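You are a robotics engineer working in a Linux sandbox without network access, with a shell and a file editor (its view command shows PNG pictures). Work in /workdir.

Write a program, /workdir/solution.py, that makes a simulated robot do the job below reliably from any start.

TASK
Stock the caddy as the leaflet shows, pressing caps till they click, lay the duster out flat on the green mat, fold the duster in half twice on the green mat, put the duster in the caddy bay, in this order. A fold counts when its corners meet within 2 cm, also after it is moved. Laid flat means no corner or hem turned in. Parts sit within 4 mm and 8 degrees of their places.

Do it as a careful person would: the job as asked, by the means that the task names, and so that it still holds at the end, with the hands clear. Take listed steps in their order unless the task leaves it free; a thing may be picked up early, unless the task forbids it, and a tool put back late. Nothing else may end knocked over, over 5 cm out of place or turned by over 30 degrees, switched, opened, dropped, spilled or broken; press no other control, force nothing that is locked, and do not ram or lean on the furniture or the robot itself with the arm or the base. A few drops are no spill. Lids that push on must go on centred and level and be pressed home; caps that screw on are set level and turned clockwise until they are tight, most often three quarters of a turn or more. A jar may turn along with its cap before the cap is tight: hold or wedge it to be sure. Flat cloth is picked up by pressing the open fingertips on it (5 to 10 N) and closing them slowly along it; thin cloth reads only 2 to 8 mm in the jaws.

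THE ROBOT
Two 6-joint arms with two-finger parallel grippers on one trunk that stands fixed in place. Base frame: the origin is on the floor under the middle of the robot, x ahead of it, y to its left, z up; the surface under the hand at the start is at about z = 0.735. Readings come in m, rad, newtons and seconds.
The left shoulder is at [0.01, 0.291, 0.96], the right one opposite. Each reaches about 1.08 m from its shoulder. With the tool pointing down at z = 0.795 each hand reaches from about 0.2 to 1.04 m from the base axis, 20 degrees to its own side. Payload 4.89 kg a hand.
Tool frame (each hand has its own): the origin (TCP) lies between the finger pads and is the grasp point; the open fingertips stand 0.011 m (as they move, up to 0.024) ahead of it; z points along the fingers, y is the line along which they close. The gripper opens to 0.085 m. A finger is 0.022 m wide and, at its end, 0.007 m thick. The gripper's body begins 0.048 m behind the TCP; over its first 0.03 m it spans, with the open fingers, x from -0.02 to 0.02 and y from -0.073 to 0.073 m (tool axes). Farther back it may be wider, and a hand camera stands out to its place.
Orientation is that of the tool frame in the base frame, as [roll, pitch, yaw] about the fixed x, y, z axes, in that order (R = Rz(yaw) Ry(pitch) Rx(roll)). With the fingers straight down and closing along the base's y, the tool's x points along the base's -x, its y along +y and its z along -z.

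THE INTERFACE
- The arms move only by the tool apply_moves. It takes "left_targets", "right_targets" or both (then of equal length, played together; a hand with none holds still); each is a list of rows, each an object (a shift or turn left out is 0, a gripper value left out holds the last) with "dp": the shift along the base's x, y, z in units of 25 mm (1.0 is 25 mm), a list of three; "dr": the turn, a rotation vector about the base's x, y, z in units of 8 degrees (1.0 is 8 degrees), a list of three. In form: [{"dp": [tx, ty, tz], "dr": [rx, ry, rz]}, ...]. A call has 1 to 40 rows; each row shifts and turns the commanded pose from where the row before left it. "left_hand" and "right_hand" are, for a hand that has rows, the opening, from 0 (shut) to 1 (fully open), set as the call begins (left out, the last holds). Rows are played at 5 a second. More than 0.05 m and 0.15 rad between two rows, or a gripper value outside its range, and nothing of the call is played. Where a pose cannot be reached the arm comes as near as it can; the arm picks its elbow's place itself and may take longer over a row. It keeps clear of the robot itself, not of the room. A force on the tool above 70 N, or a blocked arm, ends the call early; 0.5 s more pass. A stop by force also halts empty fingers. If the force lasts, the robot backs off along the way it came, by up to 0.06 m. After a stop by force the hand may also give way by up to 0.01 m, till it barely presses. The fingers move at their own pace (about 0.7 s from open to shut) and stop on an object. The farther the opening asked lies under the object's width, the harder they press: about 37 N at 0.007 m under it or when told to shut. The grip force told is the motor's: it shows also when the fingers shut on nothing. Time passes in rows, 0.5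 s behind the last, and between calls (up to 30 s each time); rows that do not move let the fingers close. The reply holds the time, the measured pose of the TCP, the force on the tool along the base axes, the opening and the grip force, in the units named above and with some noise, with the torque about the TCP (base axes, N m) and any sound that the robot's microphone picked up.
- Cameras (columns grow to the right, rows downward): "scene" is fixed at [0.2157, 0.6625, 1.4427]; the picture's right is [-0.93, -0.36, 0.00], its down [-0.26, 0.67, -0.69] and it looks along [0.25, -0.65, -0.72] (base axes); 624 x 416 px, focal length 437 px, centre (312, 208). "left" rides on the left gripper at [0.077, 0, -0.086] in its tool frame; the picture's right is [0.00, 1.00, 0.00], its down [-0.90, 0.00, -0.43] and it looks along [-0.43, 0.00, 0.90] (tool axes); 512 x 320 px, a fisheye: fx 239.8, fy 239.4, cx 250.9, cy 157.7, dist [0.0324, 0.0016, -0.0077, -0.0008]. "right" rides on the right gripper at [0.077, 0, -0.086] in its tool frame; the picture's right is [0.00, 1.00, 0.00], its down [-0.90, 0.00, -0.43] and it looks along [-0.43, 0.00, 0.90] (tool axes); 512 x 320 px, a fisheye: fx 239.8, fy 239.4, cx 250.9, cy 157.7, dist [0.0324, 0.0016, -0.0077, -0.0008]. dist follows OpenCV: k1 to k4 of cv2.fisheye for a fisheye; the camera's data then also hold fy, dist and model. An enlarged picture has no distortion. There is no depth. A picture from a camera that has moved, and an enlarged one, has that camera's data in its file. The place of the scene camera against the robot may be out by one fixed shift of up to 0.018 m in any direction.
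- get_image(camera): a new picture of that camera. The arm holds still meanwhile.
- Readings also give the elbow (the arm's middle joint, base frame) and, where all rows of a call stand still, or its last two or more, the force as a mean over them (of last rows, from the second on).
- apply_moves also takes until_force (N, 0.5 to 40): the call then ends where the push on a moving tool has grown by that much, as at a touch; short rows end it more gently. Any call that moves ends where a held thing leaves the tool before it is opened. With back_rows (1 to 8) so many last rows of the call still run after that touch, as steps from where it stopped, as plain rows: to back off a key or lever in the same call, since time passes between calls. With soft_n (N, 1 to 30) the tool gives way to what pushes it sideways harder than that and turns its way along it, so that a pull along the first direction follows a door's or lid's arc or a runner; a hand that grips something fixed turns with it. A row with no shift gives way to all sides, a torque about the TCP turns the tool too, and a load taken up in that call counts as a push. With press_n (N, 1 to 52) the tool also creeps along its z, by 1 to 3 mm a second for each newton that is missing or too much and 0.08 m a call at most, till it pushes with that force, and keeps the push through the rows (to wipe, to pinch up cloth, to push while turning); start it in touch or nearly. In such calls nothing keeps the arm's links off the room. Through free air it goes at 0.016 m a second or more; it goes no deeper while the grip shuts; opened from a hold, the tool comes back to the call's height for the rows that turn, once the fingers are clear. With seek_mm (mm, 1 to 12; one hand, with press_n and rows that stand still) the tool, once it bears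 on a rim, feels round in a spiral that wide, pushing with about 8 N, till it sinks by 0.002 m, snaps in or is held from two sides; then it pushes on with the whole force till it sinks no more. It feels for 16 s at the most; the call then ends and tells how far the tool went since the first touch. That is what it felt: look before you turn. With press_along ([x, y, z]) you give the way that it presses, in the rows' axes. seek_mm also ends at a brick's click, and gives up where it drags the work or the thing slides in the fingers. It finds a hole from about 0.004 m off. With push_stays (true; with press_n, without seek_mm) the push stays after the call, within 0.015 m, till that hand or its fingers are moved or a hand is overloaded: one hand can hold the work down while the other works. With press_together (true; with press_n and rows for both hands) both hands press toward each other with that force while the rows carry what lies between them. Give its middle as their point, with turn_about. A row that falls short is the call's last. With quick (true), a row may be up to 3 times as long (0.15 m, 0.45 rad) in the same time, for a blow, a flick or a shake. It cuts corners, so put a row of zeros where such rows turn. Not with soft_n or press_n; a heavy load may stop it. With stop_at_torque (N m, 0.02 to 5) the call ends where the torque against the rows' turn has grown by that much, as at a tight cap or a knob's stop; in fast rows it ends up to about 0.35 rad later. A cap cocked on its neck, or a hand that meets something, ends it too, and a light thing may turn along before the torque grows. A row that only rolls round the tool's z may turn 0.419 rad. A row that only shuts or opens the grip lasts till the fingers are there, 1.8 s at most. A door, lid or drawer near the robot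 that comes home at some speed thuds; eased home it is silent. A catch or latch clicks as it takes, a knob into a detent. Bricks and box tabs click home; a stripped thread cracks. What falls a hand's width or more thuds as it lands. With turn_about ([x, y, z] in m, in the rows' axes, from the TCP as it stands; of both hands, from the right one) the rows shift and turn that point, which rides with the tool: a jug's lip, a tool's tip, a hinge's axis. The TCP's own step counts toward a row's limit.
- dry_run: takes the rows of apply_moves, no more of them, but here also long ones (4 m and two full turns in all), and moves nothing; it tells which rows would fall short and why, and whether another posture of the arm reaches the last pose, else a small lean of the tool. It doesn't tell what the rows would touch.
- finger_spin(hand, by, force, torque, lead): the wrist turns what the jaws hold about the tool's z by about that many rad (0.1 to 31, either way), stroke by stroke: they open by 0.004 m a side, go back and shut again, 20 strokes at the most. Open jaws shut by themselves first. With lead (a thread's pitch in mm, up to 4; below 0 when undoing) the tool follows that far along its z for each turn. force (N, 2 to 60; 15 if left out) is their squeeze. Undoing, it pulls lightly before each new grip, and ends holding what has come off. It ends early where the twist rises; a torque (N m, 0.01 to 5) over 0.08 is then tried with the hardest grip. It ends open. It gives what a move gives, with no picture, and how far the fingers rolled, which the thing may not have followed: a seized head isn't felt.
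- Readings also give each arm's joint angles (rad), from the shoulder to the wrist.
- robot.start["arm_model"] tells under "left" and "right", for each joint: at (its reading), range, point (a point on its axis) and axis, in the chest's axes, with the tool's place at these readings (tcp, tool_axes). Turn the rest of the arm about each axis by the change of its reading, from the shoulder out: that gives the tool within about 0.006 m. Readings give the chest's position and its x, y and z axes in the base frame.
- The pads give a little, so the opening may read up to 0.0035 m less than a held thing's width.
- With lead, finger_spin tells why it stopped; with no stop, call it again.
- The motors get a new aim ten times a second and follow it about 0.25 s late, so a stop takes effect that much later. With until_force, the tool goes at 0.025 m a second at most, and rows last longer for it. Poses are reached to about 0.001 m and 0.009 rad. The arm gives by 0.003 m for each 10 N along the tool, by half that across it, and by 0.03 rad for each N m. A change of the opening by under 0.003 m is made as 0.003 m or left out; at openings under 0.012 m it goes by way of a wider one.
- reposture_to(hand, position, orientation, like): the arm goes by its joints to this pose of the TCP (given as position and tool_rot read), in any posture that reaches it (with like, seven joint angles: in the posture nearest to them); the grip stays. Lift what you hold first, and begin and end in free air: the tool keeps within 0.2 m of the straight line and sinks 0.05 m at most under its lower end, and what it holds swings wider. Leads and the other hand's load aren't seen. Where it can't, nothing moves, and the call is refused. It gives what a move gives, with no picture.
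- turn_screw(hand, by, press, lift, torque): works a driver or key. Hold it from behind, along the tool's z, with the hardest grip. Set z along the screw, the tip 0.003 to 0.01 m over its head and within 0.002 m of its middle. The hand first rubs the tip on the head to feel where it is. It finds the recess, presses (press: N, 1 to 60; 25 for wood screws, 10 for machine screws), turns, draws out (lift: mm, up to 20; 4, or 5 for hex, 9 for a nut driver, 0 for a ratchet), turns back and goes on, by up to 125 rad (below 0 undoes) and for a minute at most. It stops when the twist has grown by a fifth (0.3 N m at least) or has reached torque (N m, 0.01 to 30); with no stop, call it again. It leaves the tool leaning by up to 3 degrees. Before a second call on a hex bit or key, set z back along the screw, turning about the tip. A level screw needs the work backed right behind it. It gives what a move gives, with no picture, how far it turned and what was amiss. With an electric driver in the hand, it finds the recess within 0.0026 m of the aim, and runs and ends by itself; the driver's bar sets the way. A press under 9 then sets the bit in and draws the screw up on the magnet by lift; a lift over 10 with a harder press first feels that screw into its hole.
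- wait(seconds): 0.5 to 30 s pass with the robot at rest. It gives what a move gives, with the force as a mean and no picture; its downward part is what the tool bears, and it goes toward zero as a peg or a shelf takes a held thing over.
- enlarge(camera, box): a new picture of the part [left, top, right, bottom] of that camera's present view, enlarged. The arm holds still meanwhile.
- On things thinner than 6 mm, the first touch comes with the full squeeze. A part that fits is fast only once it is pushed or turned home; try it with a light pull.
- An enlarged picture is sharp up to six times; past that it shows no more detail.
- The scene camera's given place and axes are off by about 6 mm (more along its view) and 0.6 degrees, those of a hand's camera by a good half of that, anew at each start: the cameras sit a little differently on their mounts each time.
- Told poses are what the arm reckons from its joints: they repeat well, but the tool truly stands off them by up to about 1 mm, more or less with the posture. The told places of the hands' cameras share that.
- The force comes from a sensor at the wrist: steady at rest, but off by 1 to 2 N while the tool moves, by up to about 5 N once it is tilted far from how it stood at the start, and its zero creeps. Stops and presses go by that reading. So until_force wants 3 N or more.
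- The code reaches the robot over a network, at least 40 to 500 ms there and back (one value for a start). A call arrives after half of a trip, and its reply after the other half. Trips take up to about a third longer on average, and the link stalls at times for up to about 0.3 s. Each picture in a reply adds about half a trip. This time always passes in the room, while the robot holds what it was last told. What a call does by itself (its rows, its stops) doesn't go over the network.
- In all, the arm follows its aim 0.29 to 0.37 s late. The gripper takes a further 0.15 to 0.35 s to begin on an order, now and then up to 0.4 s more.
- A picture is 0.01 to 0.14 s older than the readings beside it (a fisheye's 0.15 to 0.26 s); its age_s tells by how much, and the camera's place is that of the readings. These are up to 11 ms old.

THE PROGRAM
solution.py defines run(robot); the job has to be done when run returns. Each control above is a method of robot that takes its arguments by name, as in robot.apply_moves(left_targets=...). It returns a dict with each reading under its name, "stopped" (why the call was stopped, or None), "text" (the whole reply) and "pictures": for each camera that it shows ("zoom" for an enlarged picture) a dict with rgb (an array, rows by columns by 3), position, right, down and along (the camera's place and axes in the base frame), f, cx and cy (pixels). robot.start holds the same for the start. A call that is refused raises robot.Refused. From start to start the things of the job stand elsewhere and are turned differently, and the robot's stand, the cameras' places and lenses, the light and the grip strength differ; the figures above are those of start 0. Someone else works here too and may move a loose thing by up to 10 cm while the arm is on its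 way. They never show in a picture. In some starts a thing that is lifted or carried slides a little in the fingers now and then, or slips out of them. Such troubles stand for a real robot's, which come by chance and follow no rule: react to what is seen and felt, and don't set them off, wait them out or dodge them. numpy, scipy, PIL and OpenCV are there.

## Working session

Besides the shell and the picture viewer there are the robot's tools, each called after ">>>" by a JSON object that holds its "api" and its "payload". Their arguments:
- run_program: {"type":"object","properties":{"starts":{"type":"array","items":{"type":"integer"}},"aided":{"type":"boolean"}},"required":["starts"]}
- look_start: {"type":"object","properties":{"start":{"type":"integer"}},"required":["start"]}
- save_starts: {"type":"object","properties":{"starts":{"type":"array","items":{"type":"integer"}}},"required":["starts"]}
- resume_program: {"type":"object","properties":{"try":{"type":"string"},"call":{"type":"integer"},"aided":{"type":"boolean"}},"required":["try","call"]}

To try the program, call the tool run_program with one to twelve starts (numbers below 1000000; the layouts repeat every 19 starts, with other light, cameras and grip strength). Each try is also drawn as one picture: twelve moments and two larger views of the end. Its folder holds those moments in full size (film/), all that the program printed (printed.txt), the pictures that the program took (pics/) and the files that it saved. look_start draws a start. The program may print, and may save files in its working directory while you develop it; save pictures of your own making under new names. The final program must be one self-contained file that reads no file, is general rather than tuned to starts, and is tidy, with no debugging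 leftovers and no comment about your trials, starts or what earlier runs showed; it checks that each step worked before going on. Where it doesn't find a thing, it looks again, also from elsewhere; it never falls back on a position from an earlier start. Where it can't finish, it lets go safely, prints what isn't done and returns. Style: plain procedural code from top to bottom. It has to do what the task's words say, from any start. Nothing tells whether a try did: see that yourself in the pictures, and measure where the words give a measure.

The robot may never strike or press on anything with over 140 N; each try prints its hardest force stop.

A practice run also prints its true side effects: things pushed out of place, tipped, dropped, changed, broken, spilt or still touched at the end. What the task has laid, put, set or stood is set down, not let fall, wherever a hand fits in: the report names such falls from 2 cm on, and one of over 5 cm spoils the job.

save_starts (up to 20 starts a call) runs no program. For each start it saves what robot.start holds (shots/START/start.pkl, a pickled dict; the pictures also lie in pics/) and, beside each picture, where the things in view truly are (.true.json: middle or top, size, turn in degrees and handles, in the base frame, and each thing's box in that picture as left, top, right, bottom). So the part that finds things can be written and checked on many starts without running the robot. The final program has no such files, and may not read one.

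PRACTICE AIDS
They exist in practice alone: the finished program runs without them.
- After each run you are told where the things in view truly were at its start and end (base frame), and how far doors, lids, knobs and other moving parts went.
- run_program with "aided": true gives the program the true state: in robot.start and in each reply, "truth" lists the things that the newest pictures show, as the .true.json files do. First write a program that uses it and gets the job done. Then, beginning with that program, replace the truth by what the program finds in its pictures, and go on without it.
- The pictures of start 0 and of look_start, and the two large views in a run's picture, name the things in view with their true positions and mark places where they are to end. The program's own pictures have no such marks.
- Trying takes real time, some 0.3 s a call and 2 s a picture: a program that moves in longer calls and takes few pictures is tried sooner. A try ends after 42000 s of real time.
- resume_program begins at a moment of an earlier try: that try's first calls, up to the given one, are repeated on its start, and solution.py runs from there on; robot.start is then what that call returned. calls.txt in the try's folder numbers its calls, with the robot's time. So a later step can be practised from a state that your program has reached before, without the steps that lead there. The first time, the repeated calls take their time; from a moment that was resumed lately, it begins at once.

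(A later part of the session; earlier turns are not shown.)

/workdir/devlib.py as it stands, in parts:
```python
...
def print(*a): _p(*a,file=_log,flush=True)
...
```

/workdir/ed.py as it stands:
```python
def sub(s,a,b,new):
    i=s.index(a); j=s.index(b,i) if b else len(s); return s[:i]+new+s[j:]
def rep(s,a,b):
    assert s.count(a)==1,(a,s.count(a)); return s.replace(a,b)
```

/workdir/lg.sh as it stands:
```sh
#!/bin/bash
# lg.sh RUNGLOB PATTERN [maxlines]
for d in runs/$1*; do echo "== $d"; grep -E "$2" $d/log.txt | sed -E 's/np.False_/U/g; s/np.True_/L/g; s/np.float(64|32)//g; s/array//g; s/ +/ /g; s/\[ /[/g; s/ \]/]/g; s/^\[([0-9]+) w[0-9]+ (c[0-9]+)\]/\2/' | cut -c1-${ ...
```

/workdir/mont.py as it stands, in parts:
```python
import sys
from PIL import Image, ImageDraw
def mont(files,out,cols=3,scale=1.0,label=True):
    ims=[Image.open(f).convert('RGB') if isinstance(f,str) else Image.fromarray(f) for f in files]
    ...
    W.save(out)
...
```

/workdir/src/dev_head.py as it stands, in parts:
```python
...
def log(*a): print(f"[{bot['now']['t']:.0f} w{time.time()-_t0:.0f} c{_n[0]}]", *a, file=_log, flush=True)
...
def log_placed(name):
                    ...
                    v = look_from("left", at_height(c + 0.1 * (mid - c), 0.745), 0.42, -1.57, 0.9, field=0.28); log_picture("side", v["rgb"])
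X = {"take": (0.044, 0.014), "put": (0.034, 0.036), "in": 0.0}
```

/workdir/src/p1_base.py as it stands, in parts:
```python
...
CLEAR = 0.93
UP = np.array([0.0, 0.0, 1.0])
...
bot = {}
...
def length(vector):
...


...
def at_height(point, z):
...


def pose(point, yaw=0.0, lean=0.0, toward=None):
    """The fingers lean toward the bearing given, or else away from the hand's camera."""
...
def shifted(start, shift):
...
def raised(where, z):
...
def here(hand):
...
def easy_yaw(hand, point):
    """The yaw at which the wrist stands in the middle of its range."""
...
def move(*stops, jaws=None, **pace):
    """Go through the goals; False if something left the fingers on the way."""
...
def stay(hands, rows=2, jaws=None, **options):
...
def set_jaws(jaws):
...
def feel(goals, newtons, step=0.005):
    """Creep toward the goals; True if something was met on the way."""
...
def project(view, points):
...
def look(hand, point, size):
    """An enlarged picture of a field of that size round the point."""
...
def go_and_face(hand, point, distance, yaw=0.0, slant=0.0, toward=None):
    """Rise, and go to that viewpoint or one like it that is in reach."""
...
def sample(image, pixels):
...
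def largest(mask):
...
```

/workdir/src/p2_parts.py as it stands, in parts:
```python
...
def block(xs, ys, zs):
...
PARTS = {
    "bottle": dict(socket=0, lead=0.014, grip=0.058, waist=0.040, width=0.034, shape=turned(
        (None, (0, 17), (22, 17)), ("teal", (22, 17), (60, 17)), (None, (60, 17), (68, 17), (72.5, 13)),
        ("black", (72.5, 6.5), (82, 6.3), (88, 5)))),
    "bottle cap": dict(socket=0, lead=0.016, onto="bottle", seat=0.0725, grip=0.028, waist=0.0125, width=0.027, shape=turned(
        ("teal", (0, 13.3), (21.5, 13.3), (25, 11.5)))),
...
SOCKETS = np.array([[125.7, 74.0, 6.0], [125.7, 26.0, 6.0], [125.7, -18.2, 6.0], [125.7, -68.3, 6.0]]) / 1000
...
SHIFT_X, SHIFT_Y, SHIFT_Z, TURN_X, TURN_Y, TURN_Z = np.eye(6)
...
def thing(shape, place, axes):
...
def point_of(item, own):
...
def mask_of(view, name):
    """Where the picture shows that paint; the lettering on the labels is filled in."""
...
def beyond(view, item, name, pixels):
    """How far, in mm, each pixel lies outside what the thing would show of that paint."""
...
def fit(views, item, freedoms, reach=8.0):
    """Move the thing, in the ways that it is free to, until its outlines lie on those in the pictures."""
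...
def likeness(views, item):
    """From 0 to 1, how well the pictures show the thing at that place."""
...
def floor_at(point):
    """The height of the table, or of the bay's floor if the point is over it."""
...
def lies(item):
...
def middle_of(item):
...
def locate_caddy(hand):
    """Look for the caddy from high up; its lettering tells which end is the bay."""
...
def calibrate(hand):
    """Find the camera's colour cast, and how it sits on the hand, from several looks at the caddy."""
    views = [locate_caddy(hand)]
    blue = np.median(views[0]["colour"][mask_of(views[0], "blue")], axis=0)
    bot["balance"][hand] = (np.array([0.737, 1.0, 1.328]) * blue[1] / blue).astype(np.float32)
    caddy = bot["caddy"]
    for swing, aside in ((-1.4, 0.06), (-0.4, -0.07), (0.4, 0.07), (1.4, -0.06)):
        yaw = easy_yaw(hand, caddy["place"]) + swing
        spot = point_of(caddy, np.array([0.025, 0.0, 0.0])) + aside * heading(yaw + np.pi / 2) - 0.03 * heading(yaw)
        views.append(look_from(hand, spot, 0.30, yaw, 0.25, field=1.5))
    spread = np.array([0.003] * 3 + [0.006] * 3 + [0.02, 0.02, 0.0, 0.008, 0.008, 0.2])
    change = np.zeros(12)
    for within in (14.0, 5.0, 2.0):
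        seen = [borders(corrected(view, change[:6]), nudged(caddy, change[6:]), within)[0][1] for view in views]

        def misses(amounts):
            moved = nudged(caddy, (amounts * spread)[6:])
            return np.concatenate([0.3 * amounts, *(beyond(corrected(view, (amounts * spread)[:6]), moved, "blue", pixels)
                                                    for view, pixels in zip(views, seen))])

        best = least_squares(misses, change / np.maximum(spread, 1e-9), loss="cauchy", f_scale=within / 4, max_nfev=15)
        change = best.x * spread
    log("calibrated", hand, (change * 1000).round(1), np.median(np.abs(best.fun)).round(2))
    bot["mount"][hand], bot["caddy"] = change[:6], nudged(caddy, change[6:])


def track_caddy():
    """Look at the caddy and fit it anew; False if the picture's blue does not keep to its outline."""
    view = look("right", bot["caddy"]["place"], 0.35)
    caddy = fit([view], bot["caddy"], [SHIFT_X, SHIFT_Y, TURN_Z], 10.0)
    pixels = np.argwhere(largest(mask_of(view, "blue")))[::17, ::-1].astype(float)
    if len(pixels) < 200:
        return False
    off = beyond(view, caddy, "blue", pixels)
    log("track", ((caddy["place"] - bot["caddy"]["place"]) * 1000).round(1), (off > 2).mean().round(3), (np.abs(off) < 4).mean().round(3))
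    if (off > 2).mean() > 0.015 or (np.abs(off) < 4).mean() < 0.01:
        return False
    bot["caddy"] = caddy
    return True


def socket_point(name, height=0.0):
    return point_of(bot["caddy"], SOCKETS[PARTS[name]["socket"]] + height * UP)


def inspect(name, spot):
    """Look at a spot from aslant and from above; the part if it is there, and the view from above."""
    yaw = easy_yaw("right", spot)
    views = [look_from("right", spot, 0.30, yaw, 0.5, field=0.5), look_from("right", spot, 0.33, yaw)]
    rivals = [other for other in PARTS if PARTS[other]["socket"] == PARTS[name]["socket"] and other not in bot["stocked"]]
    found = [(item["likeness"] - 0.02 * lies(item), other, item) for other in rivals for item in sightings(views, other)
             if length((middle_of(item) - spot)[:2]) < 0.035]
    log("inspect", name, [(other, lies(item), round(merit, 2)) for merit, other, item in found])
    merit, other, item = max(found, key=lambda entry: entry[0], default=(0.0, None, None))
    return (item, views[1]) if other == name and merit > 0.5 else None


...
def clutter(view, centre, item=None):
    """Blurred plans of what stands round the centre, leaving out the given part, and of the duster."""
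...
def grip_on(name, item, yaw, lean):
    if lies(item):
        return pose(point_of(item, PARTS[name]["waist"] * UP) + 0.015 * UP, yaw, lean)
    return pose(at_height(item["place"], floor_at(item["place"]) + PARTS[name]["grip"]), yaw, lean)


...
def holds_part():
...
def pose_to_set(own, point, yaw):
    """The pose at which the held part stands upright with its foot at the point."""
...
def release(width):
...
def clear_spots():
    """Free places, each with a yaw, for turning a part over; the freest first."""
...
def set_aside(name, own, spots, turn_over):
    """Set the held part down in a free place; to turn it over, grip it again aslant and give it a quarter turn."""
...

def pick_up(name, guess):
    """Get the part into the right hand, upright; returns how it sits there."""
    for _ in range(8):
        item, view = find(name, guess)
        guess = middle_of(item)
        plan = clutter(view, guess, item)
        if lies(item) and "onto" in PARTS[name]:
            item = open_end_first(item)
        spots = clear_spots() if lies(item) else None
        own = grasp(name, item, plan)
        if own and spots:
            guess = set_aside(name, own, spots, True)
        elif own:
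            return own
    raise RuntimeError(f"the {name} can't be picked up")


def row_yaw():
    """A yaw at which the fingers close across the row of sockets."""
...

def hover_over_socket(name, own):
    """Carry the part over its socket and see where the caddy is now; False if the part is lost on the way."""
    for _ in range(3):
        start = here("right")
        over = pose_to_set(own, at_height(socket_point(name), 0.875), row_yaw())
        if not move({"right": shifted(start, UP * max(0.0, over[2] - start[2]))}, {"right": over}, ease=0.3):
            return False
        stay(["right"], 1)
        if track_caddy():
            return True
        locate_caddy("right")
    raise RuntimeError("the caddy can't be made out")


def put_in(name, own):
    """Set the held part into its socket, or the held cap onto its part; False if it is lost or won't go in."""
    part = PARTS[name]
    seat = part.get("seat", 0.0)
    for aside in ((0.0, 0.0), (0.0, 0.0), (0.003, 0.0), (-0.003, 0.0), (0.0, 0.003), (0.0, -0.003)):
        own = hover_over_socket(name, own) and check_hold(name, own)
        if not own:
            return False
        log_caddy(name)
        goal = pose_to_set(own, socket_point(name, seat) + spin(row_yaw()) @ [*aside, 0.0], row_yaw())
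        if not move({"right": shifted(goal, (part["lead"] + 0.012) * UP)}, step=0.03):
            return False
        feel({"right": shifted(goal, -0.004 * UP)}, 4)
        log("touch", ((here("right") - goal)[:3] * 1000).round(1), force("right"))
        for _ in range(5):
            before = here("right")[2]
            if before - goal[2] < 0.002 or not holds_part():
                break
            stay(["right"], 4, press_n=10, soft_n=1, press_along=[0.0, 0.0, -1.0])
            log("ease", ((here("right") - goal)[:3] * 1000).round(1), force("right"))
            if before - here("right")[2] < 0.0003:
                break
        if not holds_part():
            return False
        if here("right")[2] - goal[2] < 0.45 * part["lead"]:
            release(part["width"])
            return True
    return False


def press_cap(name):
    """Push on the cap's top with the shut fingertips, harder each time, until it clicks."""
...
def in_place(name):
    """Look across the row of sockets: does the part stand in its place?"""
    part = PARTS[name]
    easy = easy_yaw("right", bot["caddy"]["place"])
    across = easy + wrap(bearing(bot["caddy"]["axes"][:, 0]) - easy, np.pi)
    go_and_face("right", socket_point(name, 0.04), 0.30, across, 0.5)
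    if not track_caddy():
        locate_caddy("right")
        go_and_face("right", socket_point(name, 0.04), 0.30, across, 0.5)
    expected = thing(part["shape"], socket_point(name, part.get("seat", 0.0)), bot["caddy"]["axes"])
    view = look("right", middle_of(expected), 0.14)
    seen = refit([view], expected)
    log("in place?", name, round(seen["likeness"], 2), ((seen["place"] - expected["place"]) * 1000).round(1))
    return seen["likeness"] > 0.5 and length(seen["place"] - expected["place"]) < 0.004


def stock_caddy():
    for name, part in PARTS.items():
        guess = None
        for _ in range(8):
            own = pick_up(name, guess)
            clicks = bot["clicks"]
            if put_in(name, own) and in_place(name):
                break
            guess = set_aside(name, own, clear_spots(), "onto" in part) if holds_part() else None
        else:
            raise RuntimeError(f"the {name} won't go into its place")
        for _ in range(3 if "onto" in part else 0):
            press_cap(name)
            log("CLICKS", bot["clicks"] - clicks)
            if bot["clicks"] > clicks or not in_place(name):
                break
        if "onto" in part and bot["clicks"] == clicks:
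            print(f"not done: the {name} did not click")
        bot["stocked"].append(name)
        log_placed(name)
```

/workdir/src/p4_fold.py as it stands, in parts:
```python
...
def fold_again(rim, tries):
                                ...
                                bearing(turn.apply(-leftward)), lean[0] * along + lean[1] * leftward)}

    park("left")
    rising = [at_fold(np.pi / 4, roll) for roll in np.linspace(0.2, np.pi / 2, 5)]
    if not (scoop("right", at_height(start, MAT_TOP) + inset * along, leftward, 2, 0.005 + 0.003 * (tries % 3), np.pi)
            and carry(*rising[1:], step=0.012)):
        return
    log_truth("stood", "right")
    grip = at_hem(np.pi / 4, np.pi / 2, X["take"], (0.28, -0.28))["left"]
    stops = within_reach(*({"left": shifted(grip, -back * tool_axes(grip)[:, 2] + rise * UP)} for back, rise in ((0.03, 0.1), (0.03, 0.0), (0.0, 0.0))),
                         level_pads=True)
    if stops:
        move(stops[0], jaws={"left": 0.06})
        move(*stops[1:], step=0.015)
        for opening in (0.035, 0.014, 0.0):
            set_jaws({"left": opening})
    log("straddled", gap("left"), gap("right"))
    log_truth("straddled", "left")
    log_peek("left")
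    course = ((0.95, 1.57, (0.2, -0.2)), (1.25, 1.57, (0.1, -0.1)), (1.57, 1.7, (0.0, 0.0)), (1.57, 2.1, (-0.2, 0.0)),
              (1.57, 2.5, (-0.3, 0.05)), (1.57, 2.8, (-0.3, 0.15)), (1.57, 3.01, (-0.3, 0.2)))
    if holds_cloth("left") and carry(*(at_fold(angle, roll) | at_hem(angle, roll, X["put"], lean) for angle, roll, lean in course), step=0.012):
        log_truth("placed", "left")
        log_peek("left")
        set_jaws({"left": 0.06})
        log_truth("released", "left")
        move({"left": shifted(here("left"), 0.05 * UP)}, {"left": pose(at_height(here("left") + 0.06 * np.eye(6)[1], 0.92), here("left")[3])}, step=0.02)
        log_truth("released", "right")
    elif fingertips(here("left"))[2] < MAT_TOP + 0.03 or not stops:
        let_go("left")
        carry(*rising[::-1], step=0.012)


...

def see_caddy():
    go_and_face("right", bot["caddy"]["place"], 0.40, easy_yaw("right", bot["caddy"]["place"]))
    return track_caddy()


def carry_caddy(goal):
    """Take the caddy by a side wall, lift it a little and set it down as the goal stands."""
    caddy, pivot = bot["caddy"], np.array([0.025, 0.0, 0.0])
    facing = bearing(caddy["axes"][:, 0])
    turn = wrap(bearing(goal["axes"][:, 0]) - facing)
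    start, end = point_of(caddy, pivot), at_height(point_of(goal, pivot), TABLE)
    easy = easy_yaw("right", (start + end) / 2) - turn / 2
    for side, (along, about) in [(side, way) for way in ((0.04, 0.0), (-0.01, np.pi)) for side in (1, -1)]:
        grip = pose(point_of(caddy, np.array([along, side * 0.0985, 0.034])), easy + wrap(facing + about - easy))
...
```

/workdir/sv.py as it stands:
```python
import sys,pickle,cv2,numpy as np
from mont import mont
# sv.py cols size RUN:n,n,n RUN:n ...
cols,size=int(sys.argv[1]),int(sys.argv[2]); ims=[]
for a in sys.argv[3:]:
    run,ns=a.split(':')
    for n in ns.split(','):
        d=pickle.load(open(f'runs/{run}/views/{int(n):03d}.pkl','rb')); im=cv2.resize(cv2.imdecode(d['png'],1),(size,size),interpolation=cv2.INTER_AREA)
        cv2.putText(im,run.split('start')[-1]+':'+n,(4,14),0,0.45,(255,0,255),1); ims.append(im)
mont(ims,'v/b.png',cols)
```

View /workdir/v/b.png

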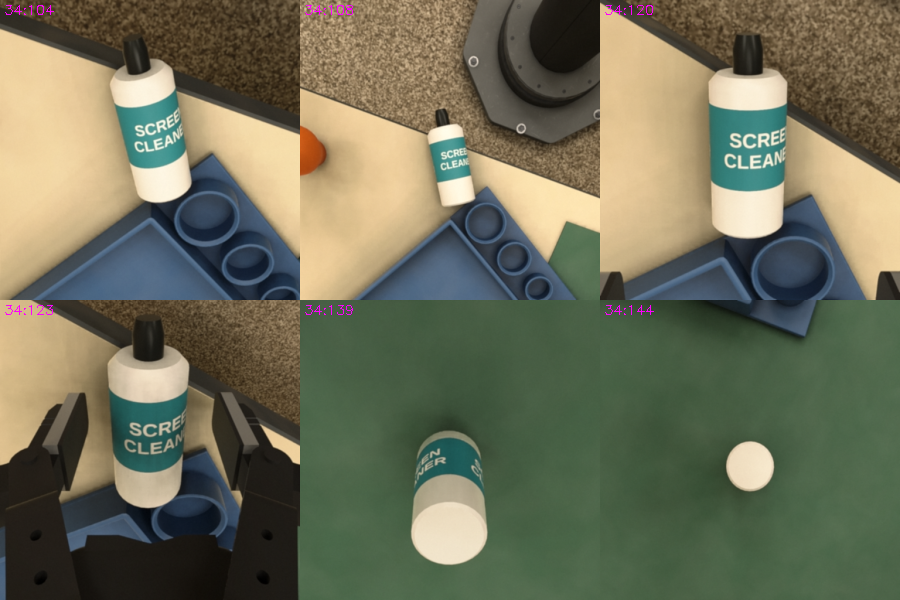

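```bash
cd /workdir && python3 - <<'P'
import glob,re
for d in sorted(glob.glob('runs/*')):
    try: L=open(d+'/log.txt').read().splitlines()
    except: continue
    if not any('T placed' in l or 'hover' in l for l in L): continue
    cur=None; out=[]; n=0
    for l in L:
        m=re.match(r'\[(\d+) w(\d+) c(\d+)\] +(.*)',l)
        if not m: continue
        t=m[4]
        if t.startswith('hover'): cur=' '.join(w for w in t.split()[1:3] if not w[0].isdigit())
        if t.startswith(('wall','STAGE')): break
        if 'left the tool' in t and t.startswith('STOP'): out.append(f'SLIP:{cur}@{m[3]}')
        if t.startswith('stood'): out.append(f'turn:{cur}')
        if t.startswith('T placed'): n+=1
    if int(d.split('/')[1][:3])>=16: print(d[5:],n,' '.join(out))
P
```

```text
016_start0 4 
016_start10 4 
016_start3 0 
016_start7 1 
017_start0 4 SLIP:bottle@47 SLIP:brush@258
017_start10 6 turn:brush cap
017_start3 6 turn:brush cap
017_start7 5 
018_start0 7 turn:brush cap
018_start16 7 turn:brush cap
018_start2 7 turn:brush cap
018_start7 7 SLIP:brush cap@279 turn:brush cap turn:brush cap
049_start0 1 
054_start0 1 
054_start10 7 turn:brush cap
054_start13 7 turn:brush cap
054_start16 7 turn:brush cap
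054_start3 7 turn:brush cap
054_start6 7 turn:brush cap
056_start0 7 SLIP:tube@155 turn:tube turn:brush cap
056_start22 7 turn:brush cap
056_start23 0 
056_start25 7 SLIP:bottle@76 turn:brush cap
056_start32 7 turn:brush cap
056_start33 3 
056_start35 7 SLIP:bottle cap@137 turn:bottle cap turn:brush cap
056_start37 7 turn:brush cap
057_start21 7 turn:brush cap
057_start26 7 turn:brush cap
057_start27 7 turn:brush cap
057_start29 7 turn:brush cap
057_start30 7 turn:brush cap
057_start31 7 turn:brush cap
057_start34 0 SLIP:bottle@76 turn:bottle
057_start36 7 SLIP:bottle cap@137 turn:brush cap
057_start42 7 turn:brush cap
057_start44 7 turn:brush cap
057_start51 7 turn:brush cap
057_start52 1 SLIP:bottle@76
059_start13 0 
059_start18 0 
059_start26 0 
059_start30 0 
059_start6 0 
059_start8 0 
060_start0 1 
062_start0 1 
063_start0 1 
064_start0 1 
065_start0 1 
```

```bash
cd /workdir && W=230 ./lg.sh 056_start0 "inspect tube \[|hover tube 0|laid|regrip|stood|STOP" 14; ls runs/056_start0/views | tr '\n' ' ' | cut -c200-520; W=200 ./lg.sh 057_start52 "inspect|hover|track|T caddy|touch|ease|in place|T placed|STOP|press|hold" 200 | head -48
```

```text
== runs/056_start0
c155 STOP stopped in row 5 (right hand): the held thing left the tool; the commanded pose is now the measured one
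c163 inspect tube []
c171 inspect tube [('tube', U, (0.27)), ('tube', L, (0.79)), ('tube cap', U, (0.94)), ('tube cap', L, (0.78))]
c179 inspect tube []
c207 inspect tube [('tube', U, (0.28)), ('tube', L, (0.88)), ('tube cap', U, (0.69)), ('tube cap', L, (0.7))]
c219 hover tube 0.97 yaw -3.0 0.0 crowd 0.67
c227 laid [0.48 0.12 0.753] [0.8 0.6 0.5] 1
c230 regrip 0.0279
c232 stood 0.7827 [-0.4 0.5 0.6]
c242 inspect tube [('tube', U, (0.9)), ('tube', L, (0.22)), ('tube cap', U, (0.22)), ('tube cap', L, (0.22))]
c246 hover tube 0.88 yaw 0.7 -0.0 crowd 0.0
c367 laid [0.5 -0.37 0.753] [1. 0.6 0.5] 1
c370 regrip 0.0267
c372 stood 0.7869 [1.6 2.5 -0.3]
 106.pkl 109.pkl 114.pkl 115.pkl 124.pkl 125.pkl 134.pkl 138.pkl 142.pkl 146.pkl 150.pkl 153.pkl 159.pkl 163.pkl 167.pkl 171.pkl 175.pkl 179.pkl 183.pkl 187.pkl 191.pkl 195.pkl 199.pkl 203.pkl 207.pkl 211.pkl 215.pkl 219.pkl 222.pkl 238.pkl 242.pkl 246.pkl 249.pkl 254.pkl 255.pkl 263.pkl 264.pkl 269.pkl 273.pkl 277.pkl 
== runs/057_start52
c66 inspect bottle [('bottle', U, (0.8)), ('bottle', L, (0.16)), ('bottle cap', U, (0.25)), ('bottle cap', L, (0.3))]
c70 hover bottle 0.69 yaw -1.5 -0.0 crowd 0.0
c76 STOP stopped in row 16 (right hand): the held thing left the tool; the commanded pose is now the measured one
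c84 inspect bottle []
c92 inspect bottle [('bottle', U, (0.28)), ('bottle', L, (0.4)), ('bottle cap', U, (0.89)), ('bottle cap', L, (0.78))]
c108 inspect bottle [('bottle', U, (0.79)), ('bottle', L, (0.19)), ('bottle cap', U, (0.26)), ('bottle cap', L, (0.32))]
c112 hover bottle 0.85 yaw -0.5 -0.0 crowd 18.87
c120 track [2.6 0.1 0.] 0.003 0.074
c121 hold 0.78 0.79 [0. 0. -0.9] 0.0 0.0329
c121 hold 0.78 0.8 [-0.4 0. -1.3] -1.7 0.0329
c121 T caddy [4. 0.6] -0.5
c123 touch [0.5 -0.1 15.3] [-0.6 0.3 1.1]
c124 ease [0.2 -0.2 15.1] [0.1 0.1 8.7]
c127 track [0. 0.3 0.] 0.004 0.076
c128 hold 0.76 0.76 [0. 0. -0.7] 0.0 0.0329
c128 hold 0.76 0.77 [-0.4 0. -1.2] -1.7 0.0329
c128 T caddy [4. 0.9] -0.3
c130 touch [-1.1 0.1 14.7] [-0.7 -0.3 0.3]
c131 ease [-2.4 -0.9 12.9] [-3.5 -0.9 6.4]
c132 ease [-3.1 -1.3 6.5] [-0.3 0.7 -0.4]
c133 ease [-3.3 -1.8 -0.7] [-2.4 -3.8 13.7]
c139 track [-2.7 -0.4 0.] 0.0 0.056
c140 in place? bottle 0.87 [-0.2 -0.8 0.]
c141 T placed bottle [-0.7 1.1 43.4] 1
c149 inspect bottle cap [('bottle cap', U, (0.89)), ('bottle cap', L, (0.79))]
c153 hover bottle cap 0.83 yaw 0.2 0.0 crowd 0.16
c161 track [3.3 0.8 0.] 0.004 0.081
c162 hold 0.86 0.79 [0. -0. -3.7] 0.0 0.0265
c162 hold 0.86 0.81 [4.2 -0. -8.5] 15.1 0.0265
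c162 T caddy [4.6 1.3] 0.0
c164 touch [-0.2 0.5 0.9] [-0.5 0.5 1.3]
c170 track [-3.7 -1. 0.] 0.0 0.059
c171 in place? bottle cap 0.42 [7.7 -4.4 0.]
c179 inspect bottle cap []
c187 inspect bottle cap []
c195 inspect bottle cap []
c212 inspect bottle cap []
c240 inspect bottle cap []
c264 inspect bottle cap [('bottle cap', U, (0.54)), ('bottle cap', L, (0.61)), ('bottle cap', U, (0.41)), ('bottle cap', L, (0.38))]
c282 hover bottle cap 0.29 yaw -1.6 0.0 crowd 30.15
c290 inspect bottle cap [('bottle cap', U, (0.58)), ('bottle cap', L, (0.55))]
c294 hover bottle cap 0.23 yaw -0.4 -0.0 crowd 24.71
c302 inspect bottle cap [('bottle cap', U, (0.53)), ('bottle cap', L, (0.57))]
c320 hover bottle cap 0.23 yaw -1.4 0.0 crowd 32.06
c328 inspect bottle cap [('bottle cap', U, (0.55)), ('bottle cap', L, (0.59))]
c346 hover bottle cap 0.19 yaw -1.7 0.0 crowd 31.47
c354 inspect bottle cap [('bottle cap', U, (0.56)), ('bottle cap', L, (0.6))]
```

```bash
cd /workdir && ls runs/057_start52/views | tr '\n' ' ' | cut -c200-400;  python3 sv.py 4 330 056_start0:203,207,219,238 057_start52:120,161,170,171
```

```text
 108.pkl 112.pkl 115.pkl 120.pkl 121.pkl 127.pkl 128.pkl 139.pkl 140.pkl 145.pkl 149.pkl 153.pkl 156.pkl 161.pkl 162.pkl 170.pkl 171.pkl 175.pkl 179.pkl 183.pkl 187.pkl 191.pkl 195.pkl 199.pkl 203.pkl 
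```

View /workdir/v/b.png

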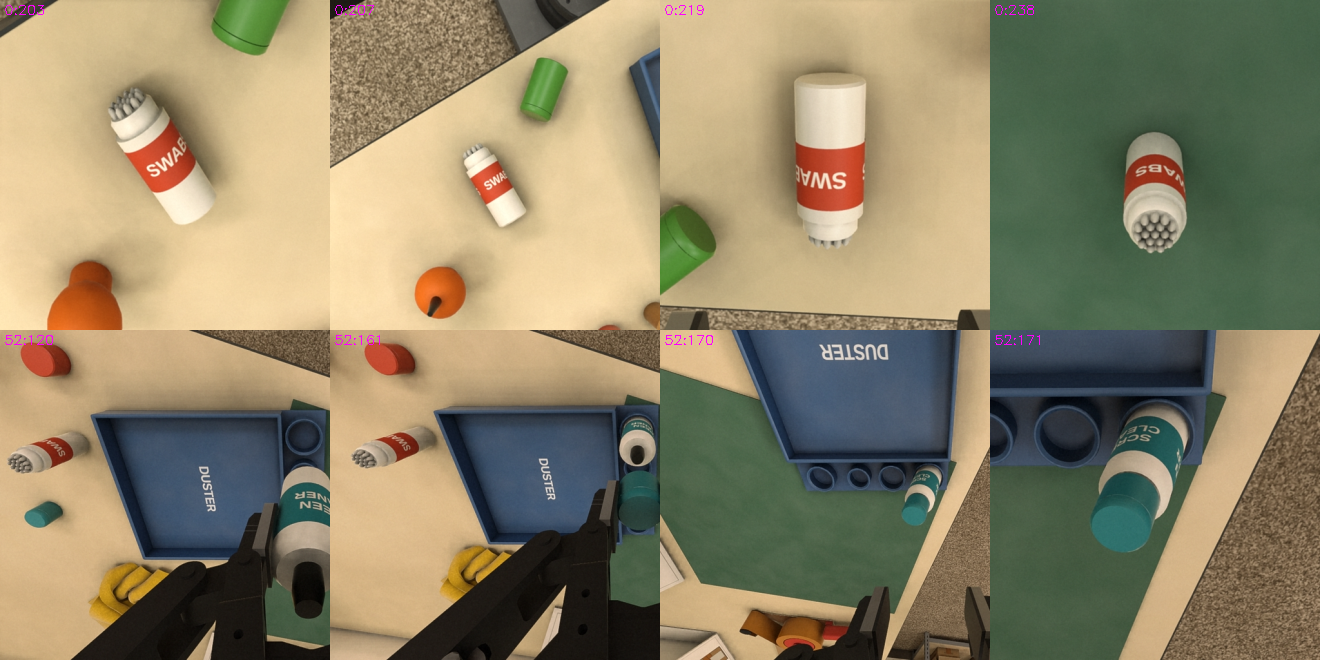

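```bash
cd /workdir && python3 - <<'P'
import glob,re,numpy as np
def vec(t): return np.array([float(x) for x in re.search(r'\[([^\]]*)\]',t)[1].split()])
for d in sorted(glob.glob('runs/05[4-7]*')):
    L=open(d+'/log.txt').read().splitlines(); A=[];B=[];tr=None;T=[];H=[]
    for l in L:
        m=re.match(r'\[(\d+) w(\d+) c(\d+)\] +(.*)',l)
        if not m: continue
        t=m[4]
        if t.startswith('track'): tr=vec(t)[:2]
        if t.startswith('wall'): break
        if t.startswith('T caddy') and tr is not None:
            a=vec(t)[:2]; A.append(np.linalg.norm(a)); B.append(np.linalg.norm(a-tr)); tr=None
        if t.startswith('T placed'): T.append(t.split()[-1])
        if t.startswith('touch'): H.append(round(vec(t)[2]))
    if A: print(d[5:],'before',np.round(B,1).tolist()[:9],'after',np.round(A,1).tolist()[:9],'tilt',','.join(T),'touch',H[:10])
P
```

```text
054_start0 before [0.7, 1.7, 1.2, 1.4, 0.8, 0.8, 1.1] after [1.1, 1.1, 1.5, 0.8, 0.7, 1.2, 1.3] tilt 0 touch [-1, 15, 15, 15, 15, 15, 15]
054_start10 before [0.3, 1.5, 1.7, 1.6, 1.5, 1.3, 1.5] after [0.9, 0.6, 0.8, 0.7, 0.4, 0.5, 1.6] tilt 1,1,1,1,1,1,1 touch [14, 3, 13, 2, 1, 11, 15]
054_start13 before [0.8, 2.0, 2.4, 2.1, 2.2, 2.0, 2.1] after [1.4, 0.9, 0.5, 0.6, 0.6, 0.9, 2.3] tilt 1,1,1,1,1,1,1 touch [1, 2, 14, 2, 0, 10, 15]
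054_start16 before [0.4, 1.0, 1.9, 1.6, 1.1, 1.1, 1.8] after [2.1, 1.3, 2.0, 1.1, 0.9, 2.0, 2.8] tilt 1,1,1,1,1,1,1 touch [1, 2, 14, 0, 13, 10, 20]
054_start3 before [0.7, 1.7, 1.6, 1.3, 1.8, 0.6, 0.6] after [3.2, 3.0, 0.7, 1.0, 0.7, 0.6, 0.9] tilt 1,1,1,1,1,1,1 touch [-1, 0, 13, 0, 13, 10, 1]
054_start6 before [1.4, 0.5, 0.4, 0.9, 0.7, 0.4, 1.2] after [4.4, 3.8, 0.8, 0.3, 0.7, 0.4, 0.9] tilt 0,0,0,0,1,1,1 touch [14, 1, 0, 0, -1, 2, -2]
056_start0 before [0.8, 2.0, 2.0, 1.9, 1.4, 1.0, 1.2] after [1.6, 1.3, 1.8, 0.5, 0.8, 0.9, 3.3] tilt 0,0,0,0,0,0,0 touch [14, 2, 0, 0, 14, 3, 13]
056_start22 before [0.4, 1.7, 0.9, 1.0, 1.2, 0.7, 1.3] after [3.8, 3.6, 1.1, 1.2, 0.8, 0.4, 0.8] tilt 1,1,1,1,1,1,1 touch [0, 1, 0, 0, -1, 2, -1]
056_start23 before [0.3, 2.4, 2.8, 2.9, 2.8, 2.9] after [2.4, 2.7, 3.0, 2.8, 2.8, 2.9] tilt  touch [12, 12, 14, 11, 11, 11]
056_start25 before [1.6, 1.4, 1.5, 1.6, 1.7, 1.7, 1.7] after [4.5, 3.7, 1.3, 1.0, 0.8, 0.9, 0.9] tilt 0,0,0,0,1,1,1 touch [12, 1, -1, 0, -3, 1, -2]
056_start32 before [1.1, 1.4, 2.5, 1.5, 1.5, 1.6, 1.3] after [1.5, 0.3, 1.6, 0.4, 0.8, 0.1, 1.6] tilt 1,1,1,1,1,1,1 touch [0, 1, 13, 1, 0, 3, 14]
056_start33 before [0.3, 0.6, 0.8] after [3.1, 2.6, 0.9] tilt 1,1,1 touch [14, 1, 0]
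056_start35 before [0.9, 1.1, 0.8, 0.8, 0.9, 1.1, 1.2] after [0.5, 0.3, 0.7, 0.6, 0.3, 0.5, 2.8] tilt 1,1,1,1,1,1,1 touch [0, 2, 0, -1, 0, 7, 14]
056_start37 before [0.5, 1.6, 1.3, 1.3, 1.6, 1.4, 1.7] after [0.9, 0.9, 0.3, 0.9, 1.3, 0.7, 3.1] tilt 0,0,0,0,0,0,0 touch [-1, 0, 1, 0, -1, 6, 13]
057_start21 before [1.4, 2.7, 2.8, 3.0, 2.8, 2.9, 2.7] after [1.8, 1.9, 1.8, 2.1, 2.2, 2.1, 3.7] tilt 0,0,0,0,1,1,1 touch [1, 2, 1, 1, 0, 10, 14]
057_start26 before [0.8, 0.4, 0.4, 0.5, 0.6, 0.6, 0.7] after [0.5, 1.0, 0.7, 0.9, 0.5, 0.8, 2.3] tilt 1,1,1,1,1,1,1 touch [0, 2, 14, 1, 14, 1, 12]
057_start27 before [0.6, 1.1, 0.7, 0.8, 1.0, 0.8, 0.8] after [2.9, 3.2, 0.5, 0.8, 1.0, 0.5, 0.9] tilt 1,1,1,1,1,1,1 touch [0, 1, 0, 1, 0, 6, 0]
057_start29 before [1.5, 3.4, 3.3, 3.0, 3.2, 3.5, 3.6] after [1.8, 2.1, 1.8, 1.9, 2.0, 2.3, 3.5] tilt 1,1,1,1,1,1,1 touch [1, 2, 1, 2, 2, 8, 16]
057_start30 before [0.3, 1.1, 0.7, 0.9, 0.8, 1.1, 1.4] after [1.0, 1.3, 0.9, 0.6, 0.8, 1.0, 2.5] tilt 1,1,1,1,1,1,1 touch [1, 2, 14, 1, 1, 4, 16]
057_start31 before [0.8, 1.3, 1.3, 1.0, 1.6, 1.5, 1.4] after [0.8, 0.6, 1.3, 1.6, 1.4, 1.0, 3.4] tilt 1,1,1,1,1,1,1 touch [0, 2, 1, 1, 1, 10, 15]
057_start36 before [1.1, 3.2, 0.6, 0.4, 0.9, 0.7, 0.6, 0.6] after [3.2, 2.7, 3.4, 0.8, 0.8, 1.1, 1.0, 1.4] tilt 1,1,1,1,1,1,1 touch [16, 15, 1, 0, 1, 0, 9, -1]
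057_start42 before [0.5, 3.3, 3.1, 3.5, 0.8, 3.4, 3.7, 0.8, 0.6] after [3.3, 3.1, 3.5, 3.8, 3.5, 3.7, 3.3, 3.5, 0.8] tilt 1,1,1,1,1,1,1 touch [10, 10, 11, 10, 11, 14, 1, 2, 17, 2]
057_start44 before [0.8, 4.8, 0.0, 0.1, 0.1, 0.1, 0.6, 0.9] after [4.8, 4.8, 4.1, 0.2, 1.3, 0.5, 0.6, 1.7] tilt 0,0,0,0,1,1,1 touch [16, 16, 1, 0, 0, -1, 9, -1]
057_start51 before [1.4, 2.4, 2.1, 1.5, 1.6, 1.6, 1.6] after [1.8, 1.4, 1.3, 0.5, 0.6, 0.8, 2.0] tilt 1,1,1,1,1,1,1 touch [1, 2, 0, 1, 2, 10, 13]
057_start52 before [1.5, 4.0, 1.4] after [4.0, 4.1, 4.8] tilt 1 touch [15, 15, 1]
```

```bash
cd /workdir && cp src/p2_parts.py old/p2_065.py && python3 - <<'P'
from ed import *
p='src/p2_parts.py'; s=open(p).read()
s=rep(s,'''    bot["balance"][hand] = (np.array([0.737, 1.0, 1.328]) * blue[1] / blue).astype(np.float32)''','''    bot["balance"][hand] = bot["balance"][hand] * (np.array([0.737, 1.0, 1.328]) * blue[1] / blue).astype(np.float32)''')
s=rep(s,'"""Find the camera\'s colour cast, and how it sits on the hand, from several looks at the caddy."""','"""From several looks at the caddy, find where it stands, the camera\'s colour cast and how the camera sits on the hand."""')
s=sub(s,'def track_caddy','def socket_point','''def track_caddy():
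    """Look at the caddy and fit it anew; None if the picture's blue does not keep to its outline."""
    view = look("right", point_of(bot["caddy"], np.array([0.025, 0.0, 0.0])), 0.35)
    caddy = fit([view], bot["caddy"], [SHIFT_X, SHIFT_Y, TURN_Z], 10.0)
    pixels = np.argwhere(largest(mask_of(view, "blue")))[::17, ::-1].astype(float)
    if len(pixels) < 200:
        return None
    off = beyond(view, caddy, "blue", pixels)
    log("track", ((caddy["place"] - bot["caddy"]["place"]) * 1000).round(1), (length(point_of(caddy, SOCKETS) - point_of(bot["caddy"], SOCKETS)).max() * 1000).round(1), (off > 2).mean().round(3), (np.abs(off) < 4).mean().round(3))
    return caddy if (off > 2).mean() < 0.015 and (np.abs(off) < 4).mean() > 0.01 else None


def caddy_stayed():
    """Look whether the caddy still stands where it did; if not, find it anew."""
    caddy = track_caddy()
    if caddy and length(point_of(caddy, SOCKETS) - point_of(bot["caddy"], SOCKETS)).max() < 0.007:
        return True
    calibrate("right")
    return False


''')
s=sub(s,'def hover_over_socket','def put_in','''def hover_over_socket(name, own):
    """Carry the part over its socket, following the caddy if that has been moved; False if the part is lost on the way."""
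    for last in (False, False, True):
        start = here("right")
        over = pose_to_set(own, at_height(socket_point(name), 0.875), row_yaw())
        if not move({"right": shifted(start, UP * max(0.0, over[2] - start[2]))}, {"right": over}, ease=0.3):
            return False
        stay(["right"], 1)
        if last or caddy_stayed():
            return holds_part()


''')
s=rep(s,'((0.0, 0.0), (0.0, 0.0), (0.003, 0.0), (-0.003, 0.0), (0.0, 0.003), (0.0, -0.003))','((0.0, 0.0), (0.003, 0.0), (-0.003, 0.0), (0.0, 0.003), (0.0, -0.003))')
s=rep(s,'''    if not track_caddy():
        locate_caddy("right")
        go_and_face''','''    if not caddy_stayed():
        go_and_face''')
s=sub(s,'def stock_caddy',None,'''def straighten(name):
    """Grip what stands in the part's socket and ease it up and down, in case it is wedged aslant."""
    body = PARTS[PARTS[name].get("onto", name)]
    grip = pose(socket_point(name, body["grip"] + 0.004), row_yaw())
    move({"right": raised(grip, CLEAR)}, {"right": shifted(grip, 0.07 * UP)}, jaws={"right": body["width"] + 0.035})
    if not feel({"right": grip}, 5):
        set_jaws({"right": body["width"] - 0.004})
        move({"right": shifted(grip, 0.005 * UP)}, {"right": shifted(grip, 0.001 * UP)}, step=0.002)
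    release(body["width"] + 0.01)


def settled(name):
    """Does the part stand in its place, if need be after being straightened?"""
    if in_place(name):
        return True
    straighten(name)
    return in_place(name)


def place_part(name):
    guess = None
    for _ in range(8):
        if put_in(name, pick_up(name, guess)) and settled(name):
            return
        guess = None
        if holds_part():
            guess = set_aside(name, bot["held"], clear_spots(), "onto" in PARTS[name])
            calibrate("right")
    raise RuntimeError(f"the {name} won't go into its place")


def stock_caddy():
    for name, part in PARTS.items():
        clicks = bot["clicks"]
        place_part(name)
        for _ in range(4 if "onto" in part else 0):
            press_cap(name)
            log("CLICKS", bot["clicks"] - clicks)
            if bot["clicks"] > clicks:
                break
            if not settled(name):
                place_part(name)
        if "onto" in part and bot["clicks"] == clicks:
            print(f"not done: the {name} did not click")
        bot["stocked"].append(name)
        log_placed(name)
''')
s=rep(s,'''        if put_in(name, pick_up(name, guess)) and settled(name):''','''        own = pick_up(name, guess)
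        if put_in(name, own) and settled(name):''')
s=rep(s,'bot["held"]','own')
s=rep(s,'''def pick_up(name, guess):''','''def head_first(view, item):
    """The lying bottle or tube with its axis pointing from its white foot to its darker head."""
    span = 2 * item["shape"][1][1][:, 2].mean()
    flipped = thing(item["shape"], point_of(item, span * UP), item["axes"] * [1, -1, -1])
    patch = block([0], range(-4, 5), np.arange(-9, -2) + 1000 * span)[None]
    log("head", [np.percentile(sample(view["colour"], project(view, point_of(way, patch))), 15).round() for way in (item, flipped)])
    return min(item, flipped, key=lambda way: np.percentile(sample(view["colour"], project(view, point_of(way, patch))), 15))


def pick_up(name, guess):''')
s=rep(s,'''        guess = middle_of(item)
        plan = clutter(view, guess, item)''','''        if lies(item) and name in ("bottle", "tube"):
            item = head_first(view, item)
        guess = middle_of(item)
        plan = clutter(view, guess, item)''')
s=rep(s,'''    merit, other, item = max(found, key=lambda entry: entry[0], default=(0.0, None, None))
''','''    if all(merit < 0.6 for merit, _, _ in found):
        propped = [(other, fit(views, item, np.eye(6))) for _, other, item in found]
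        found += [(likeness(views, item) - 0.15, other, item) for other, item in propped]
        log("propped", [(other, item["axes"][2, 2].round(2), item["place"][2].round(3), round(merit, 2)) for merit, other, item in found[len(propped):]])
    merit, other, item = max(found, key=lambda entry: entry[0], default=(0.0, None, None))
''')
s=rep(s,'''    return pose(at_height(item["place"], floor_at(item["place"]) + PARTS[name]["grip"]), yaw, lean)''','''    return pose(point_of(item, PARTS[name]["grip"] * UP), yaw, lean)''')
open(p,'w').write(s)
p='src/p4_fold.py'; s=open(p).read()
s=sub(s,'def see_caddy','def carry_caddy','''def see_caddy():
    go_and_face("right", bot["caddy"]["place"], 0.40, easy_yaw("right", bot["caddy"]["place"]))
    caddy = track_caddy()
    bot["caddy"] = caddy or bot["caddy"]
    return bool(caddy)


''')
s=rep(s,'X["take"]','(0.044, 0.014)'); s=rep(s,'X["put"]','(0.028, 0.041)')
s=rep(s,'''        move({"left": shifted(here("left"), 0.05 * UP)}, {"left": pose(at_height(here("left") + 0.06 * np.eye(6)[1], 0.92), here("left")[3])}, step=0.02)''','''        start = here("left")
        move({"left": shifted(start, 0.05 * UP)}, {"left": pose(at_height(start[:3] + 0.06 * leftward, 0.92), start[3])}, step=0.02)''')
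s=s.replace('''        start = here("left")
        move({"left": shifted(start, 0.05 * UP)}, {"left": pose(at_height(start[:3] + 0.06 * leftward, 0.92), start[3])}, step=0.02)''','''        grip = here("left")
        move({"left": shifted(grip, 0.05 * UP)}, {"left": pose(at_height(grip[:3] + 0.06 * leftward, 0.92), grip[3])}, step=0.02)''')
open(p,'w').write(s)
P
grep -n "CLICKS" runs/05[4-7]*/log.txt | awk '{print $NF}' | sort | uniq -c; ./steps.sh 059 | cut -c1-420
```

```text
     64 1
13: |c89 .22 S0 p35 T.37@120 STOP129 p0 p20 sp203 L.45@169 STOP178 p20 sp267 L.7@196 |c205 .7 S0 flip p23,23 sp272 |c236 .99 S0 d5 d7 d9 |c266 .99 S0 d9 |c279 .99 S1 p23,23 |c322 .5 S2 sR23 str27 |c361 .25 S0 p23 T.32@391 p27 sp208 L.16@427 |c437 .32 S0 p39 T.27@467 p27 sp212 L.26@503 p31 sp212 L.44@530 STOP539 p0 p35 sp216 L.07@579 |c589 .31 S0 t985 w70m
14: |c85 .22 S0 p32 T.3@115 p20 sp16 L.42@151 p23 sp333 L.58@179 p0 p20 sp212 L.15@228 |c238 .49 S0 p23 T.46@268 p32 sp26 L.56@295 p35 p23 sp179 L.37@335 |c344 .37 S0 p99 T.23@376 p41 sp244 L.27@412 p35 p17 |c447 .37 S0 t940 w72m
17: |c92 .22 S0 p28 T.27@122 p28 sp155 L.51@149 p25 sp245 L.4@176 p20 sp179 L.55@203 p25 sp189 L.59@230 p20 sp248 L.42@257 p8 p39 sp156 |c301 .55 S0 p25 T.37@321 p0 p31 sp29 L.37@361 p28 sp167 L.54@388 STOP396 p20 sp227 L.51@415 p11 p20 sp162 L.45@455 p20 sp174 L.41@482 p25 sp155 |c513 .39 S0 t856 w69m
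18: |c102 .17 S0 p41 T.3@132 p0 p30 sp177 L.48@172 p19 sp209 L.73@199 |c207 .73 S0 flip p22,19 sp257 |c237 1.0 S0 d15 |c252 1.0 S0 d14 |c267 1.0 S0 flip p19,22 sp264 |c297 1.01 S0 d10 d9 |c320 1.01 S1 p22,22 |c363 .5 S2 sR19 str30 |c402 .26 S0 p19 T.34@432 p22 sp202 L.31@459 p0 p22 sp193 L.29@499 p22 sp144 L.27@526 p11 |c548 .27 S0 t1090 w72m
26: |c84 .25 S0 p26 T.3@114 p23 sp192 L.35@141 p20 sp252 L.35@168 p23 sp136 L.57@195 STOP204 p0 p23 sp219 L.47@235 p26 sp167 L.36@262 p26 sp126 |c293 .26 S0 p23 T.29@323 p23 sp339 L.54@350 p20 sp229 L.78@377 |c385 .8 S0 flip p20,23 sp255 |c415 .99 S0 d17 d5 |c436 1.0 S0 d10 |c449 1.0 S1 p23,23 |c492 .5 S2 sR26 str26 |c548 .24 S3 sR23 |c578 .24 S0 t1030 w71m
30: |c82 .18 S0 p37 T.28@112 p22 sp255 L.51@139 STOP148 p22 sp22 L.74@166 |c174 .74 S0 flip p22,22 sp264 |c204 .99 S0 d6 w11 |c223 .99 S1 p30,30 |c266 .5 S2 sR19 str30 |c321 .25 S3 sR41 DONE356 SPREAD23 t666 w36m
5: |c83 .21 S0 p41 T.26@113 p0 p27 sp171 L.57@153 STOP162 p24 sp205 L.64@180 |c192 .64 S0 flip p24,24 sp259 |c222 .99 S0 w20 |c233 1.0 S1 p27,27 |c276 .5 S2 sR109 |c295 .49 S2 sR109 |c314 .49 S2 sR53 |c333 .49 S2 sR112 |c352 .49 S0 p24 T.39@382 p41 sp264 L.5@409 STOP418 p0 p24 sp182 L.57@449 p27 sp281 L.44@476 STOP485 p20 sp203 L.76@503 |c511 .76 S0 flip p24,32 STOP526 sp295 |c538 .37 S0 p36 T.34@558 p32 sp31 L.41@58
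6: |c85 .21 S0 p32 T.4@114 p27 sp263 L.36@141 p25 sp204 L.63@168 |c177 .63 S0 flip p27,27 sp258 |c207 .97 S0 d7 w20 |c226 .98 S0 d5 d12 |c248 .98 S1 p25,25 |c291 .49 S2 sR20 str92 |c332 .25 S0 p35 T.21@362 p32 sp151 L.19@398 |c408 .31 S0 p32 T.16@439 |c451 .18 S0 p47 T.27@481 p27 sp174 L.25@517 |c527 .22 S0 p47 T.33@557 p25 sp218 L.46@593 p0 p25 sp128 L.46@633 p20 sp225 L.45@669 p25 sp214 L.51@696 STOP706 p0 p15 |c73
8: |c85 .21 S0 p36 T.3@114 p17 p20 sp195 L.35@154 p20 sp196 L.65@181 |c189 .66 S0 flip p17,25 |c210 .68 S0 flip p25,25 sp256 |c240 .97 S0 d12 w24 |c260 .98 S0 w16 |c270 .98 S0 flip p25,20 sp265 |c300 .99 S0 d8 d9 |c323 .99 S0 d8 d6 |c345 .99 S1 p25,25 |c388 .5 S2 sR25 str25 |c428 .25 S0 p73 T.27@458 p20 sp223 L.28@485 p28 sp178 L.21@512 |c520 .23 S0 p28 T.19@550 p28 sp189 L.21@577 |c586 .22 S0 t1093 w71m
9: |c86 .17 S0 p84 T.42@106 p0 p24 sp3 L.61@146 p24 sp236 L.5@173 p24 sp186 L.5@200 p24 sp188 L.57@227 p24 sp244 L.45@254 p0 p24 sp191 |c298 .73 S0 flip p33,20 sp25 |c328 .98 S0 d8 w19 |c348 .99 S0 d13 |c362 .99 S1 p24,24 |c405 .5 S2 sR9 |c424 .48 S0 p20 T.49@454 p33 sp247 L.44@481 p29 sp239 L.5@508 STOP517 p0 p29 sp173 L.43@548 p20 sp165 L.38@575 p20 sp156 L.33@602 p20 sp162 |c633 .6 S0 t1093 w79m
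```

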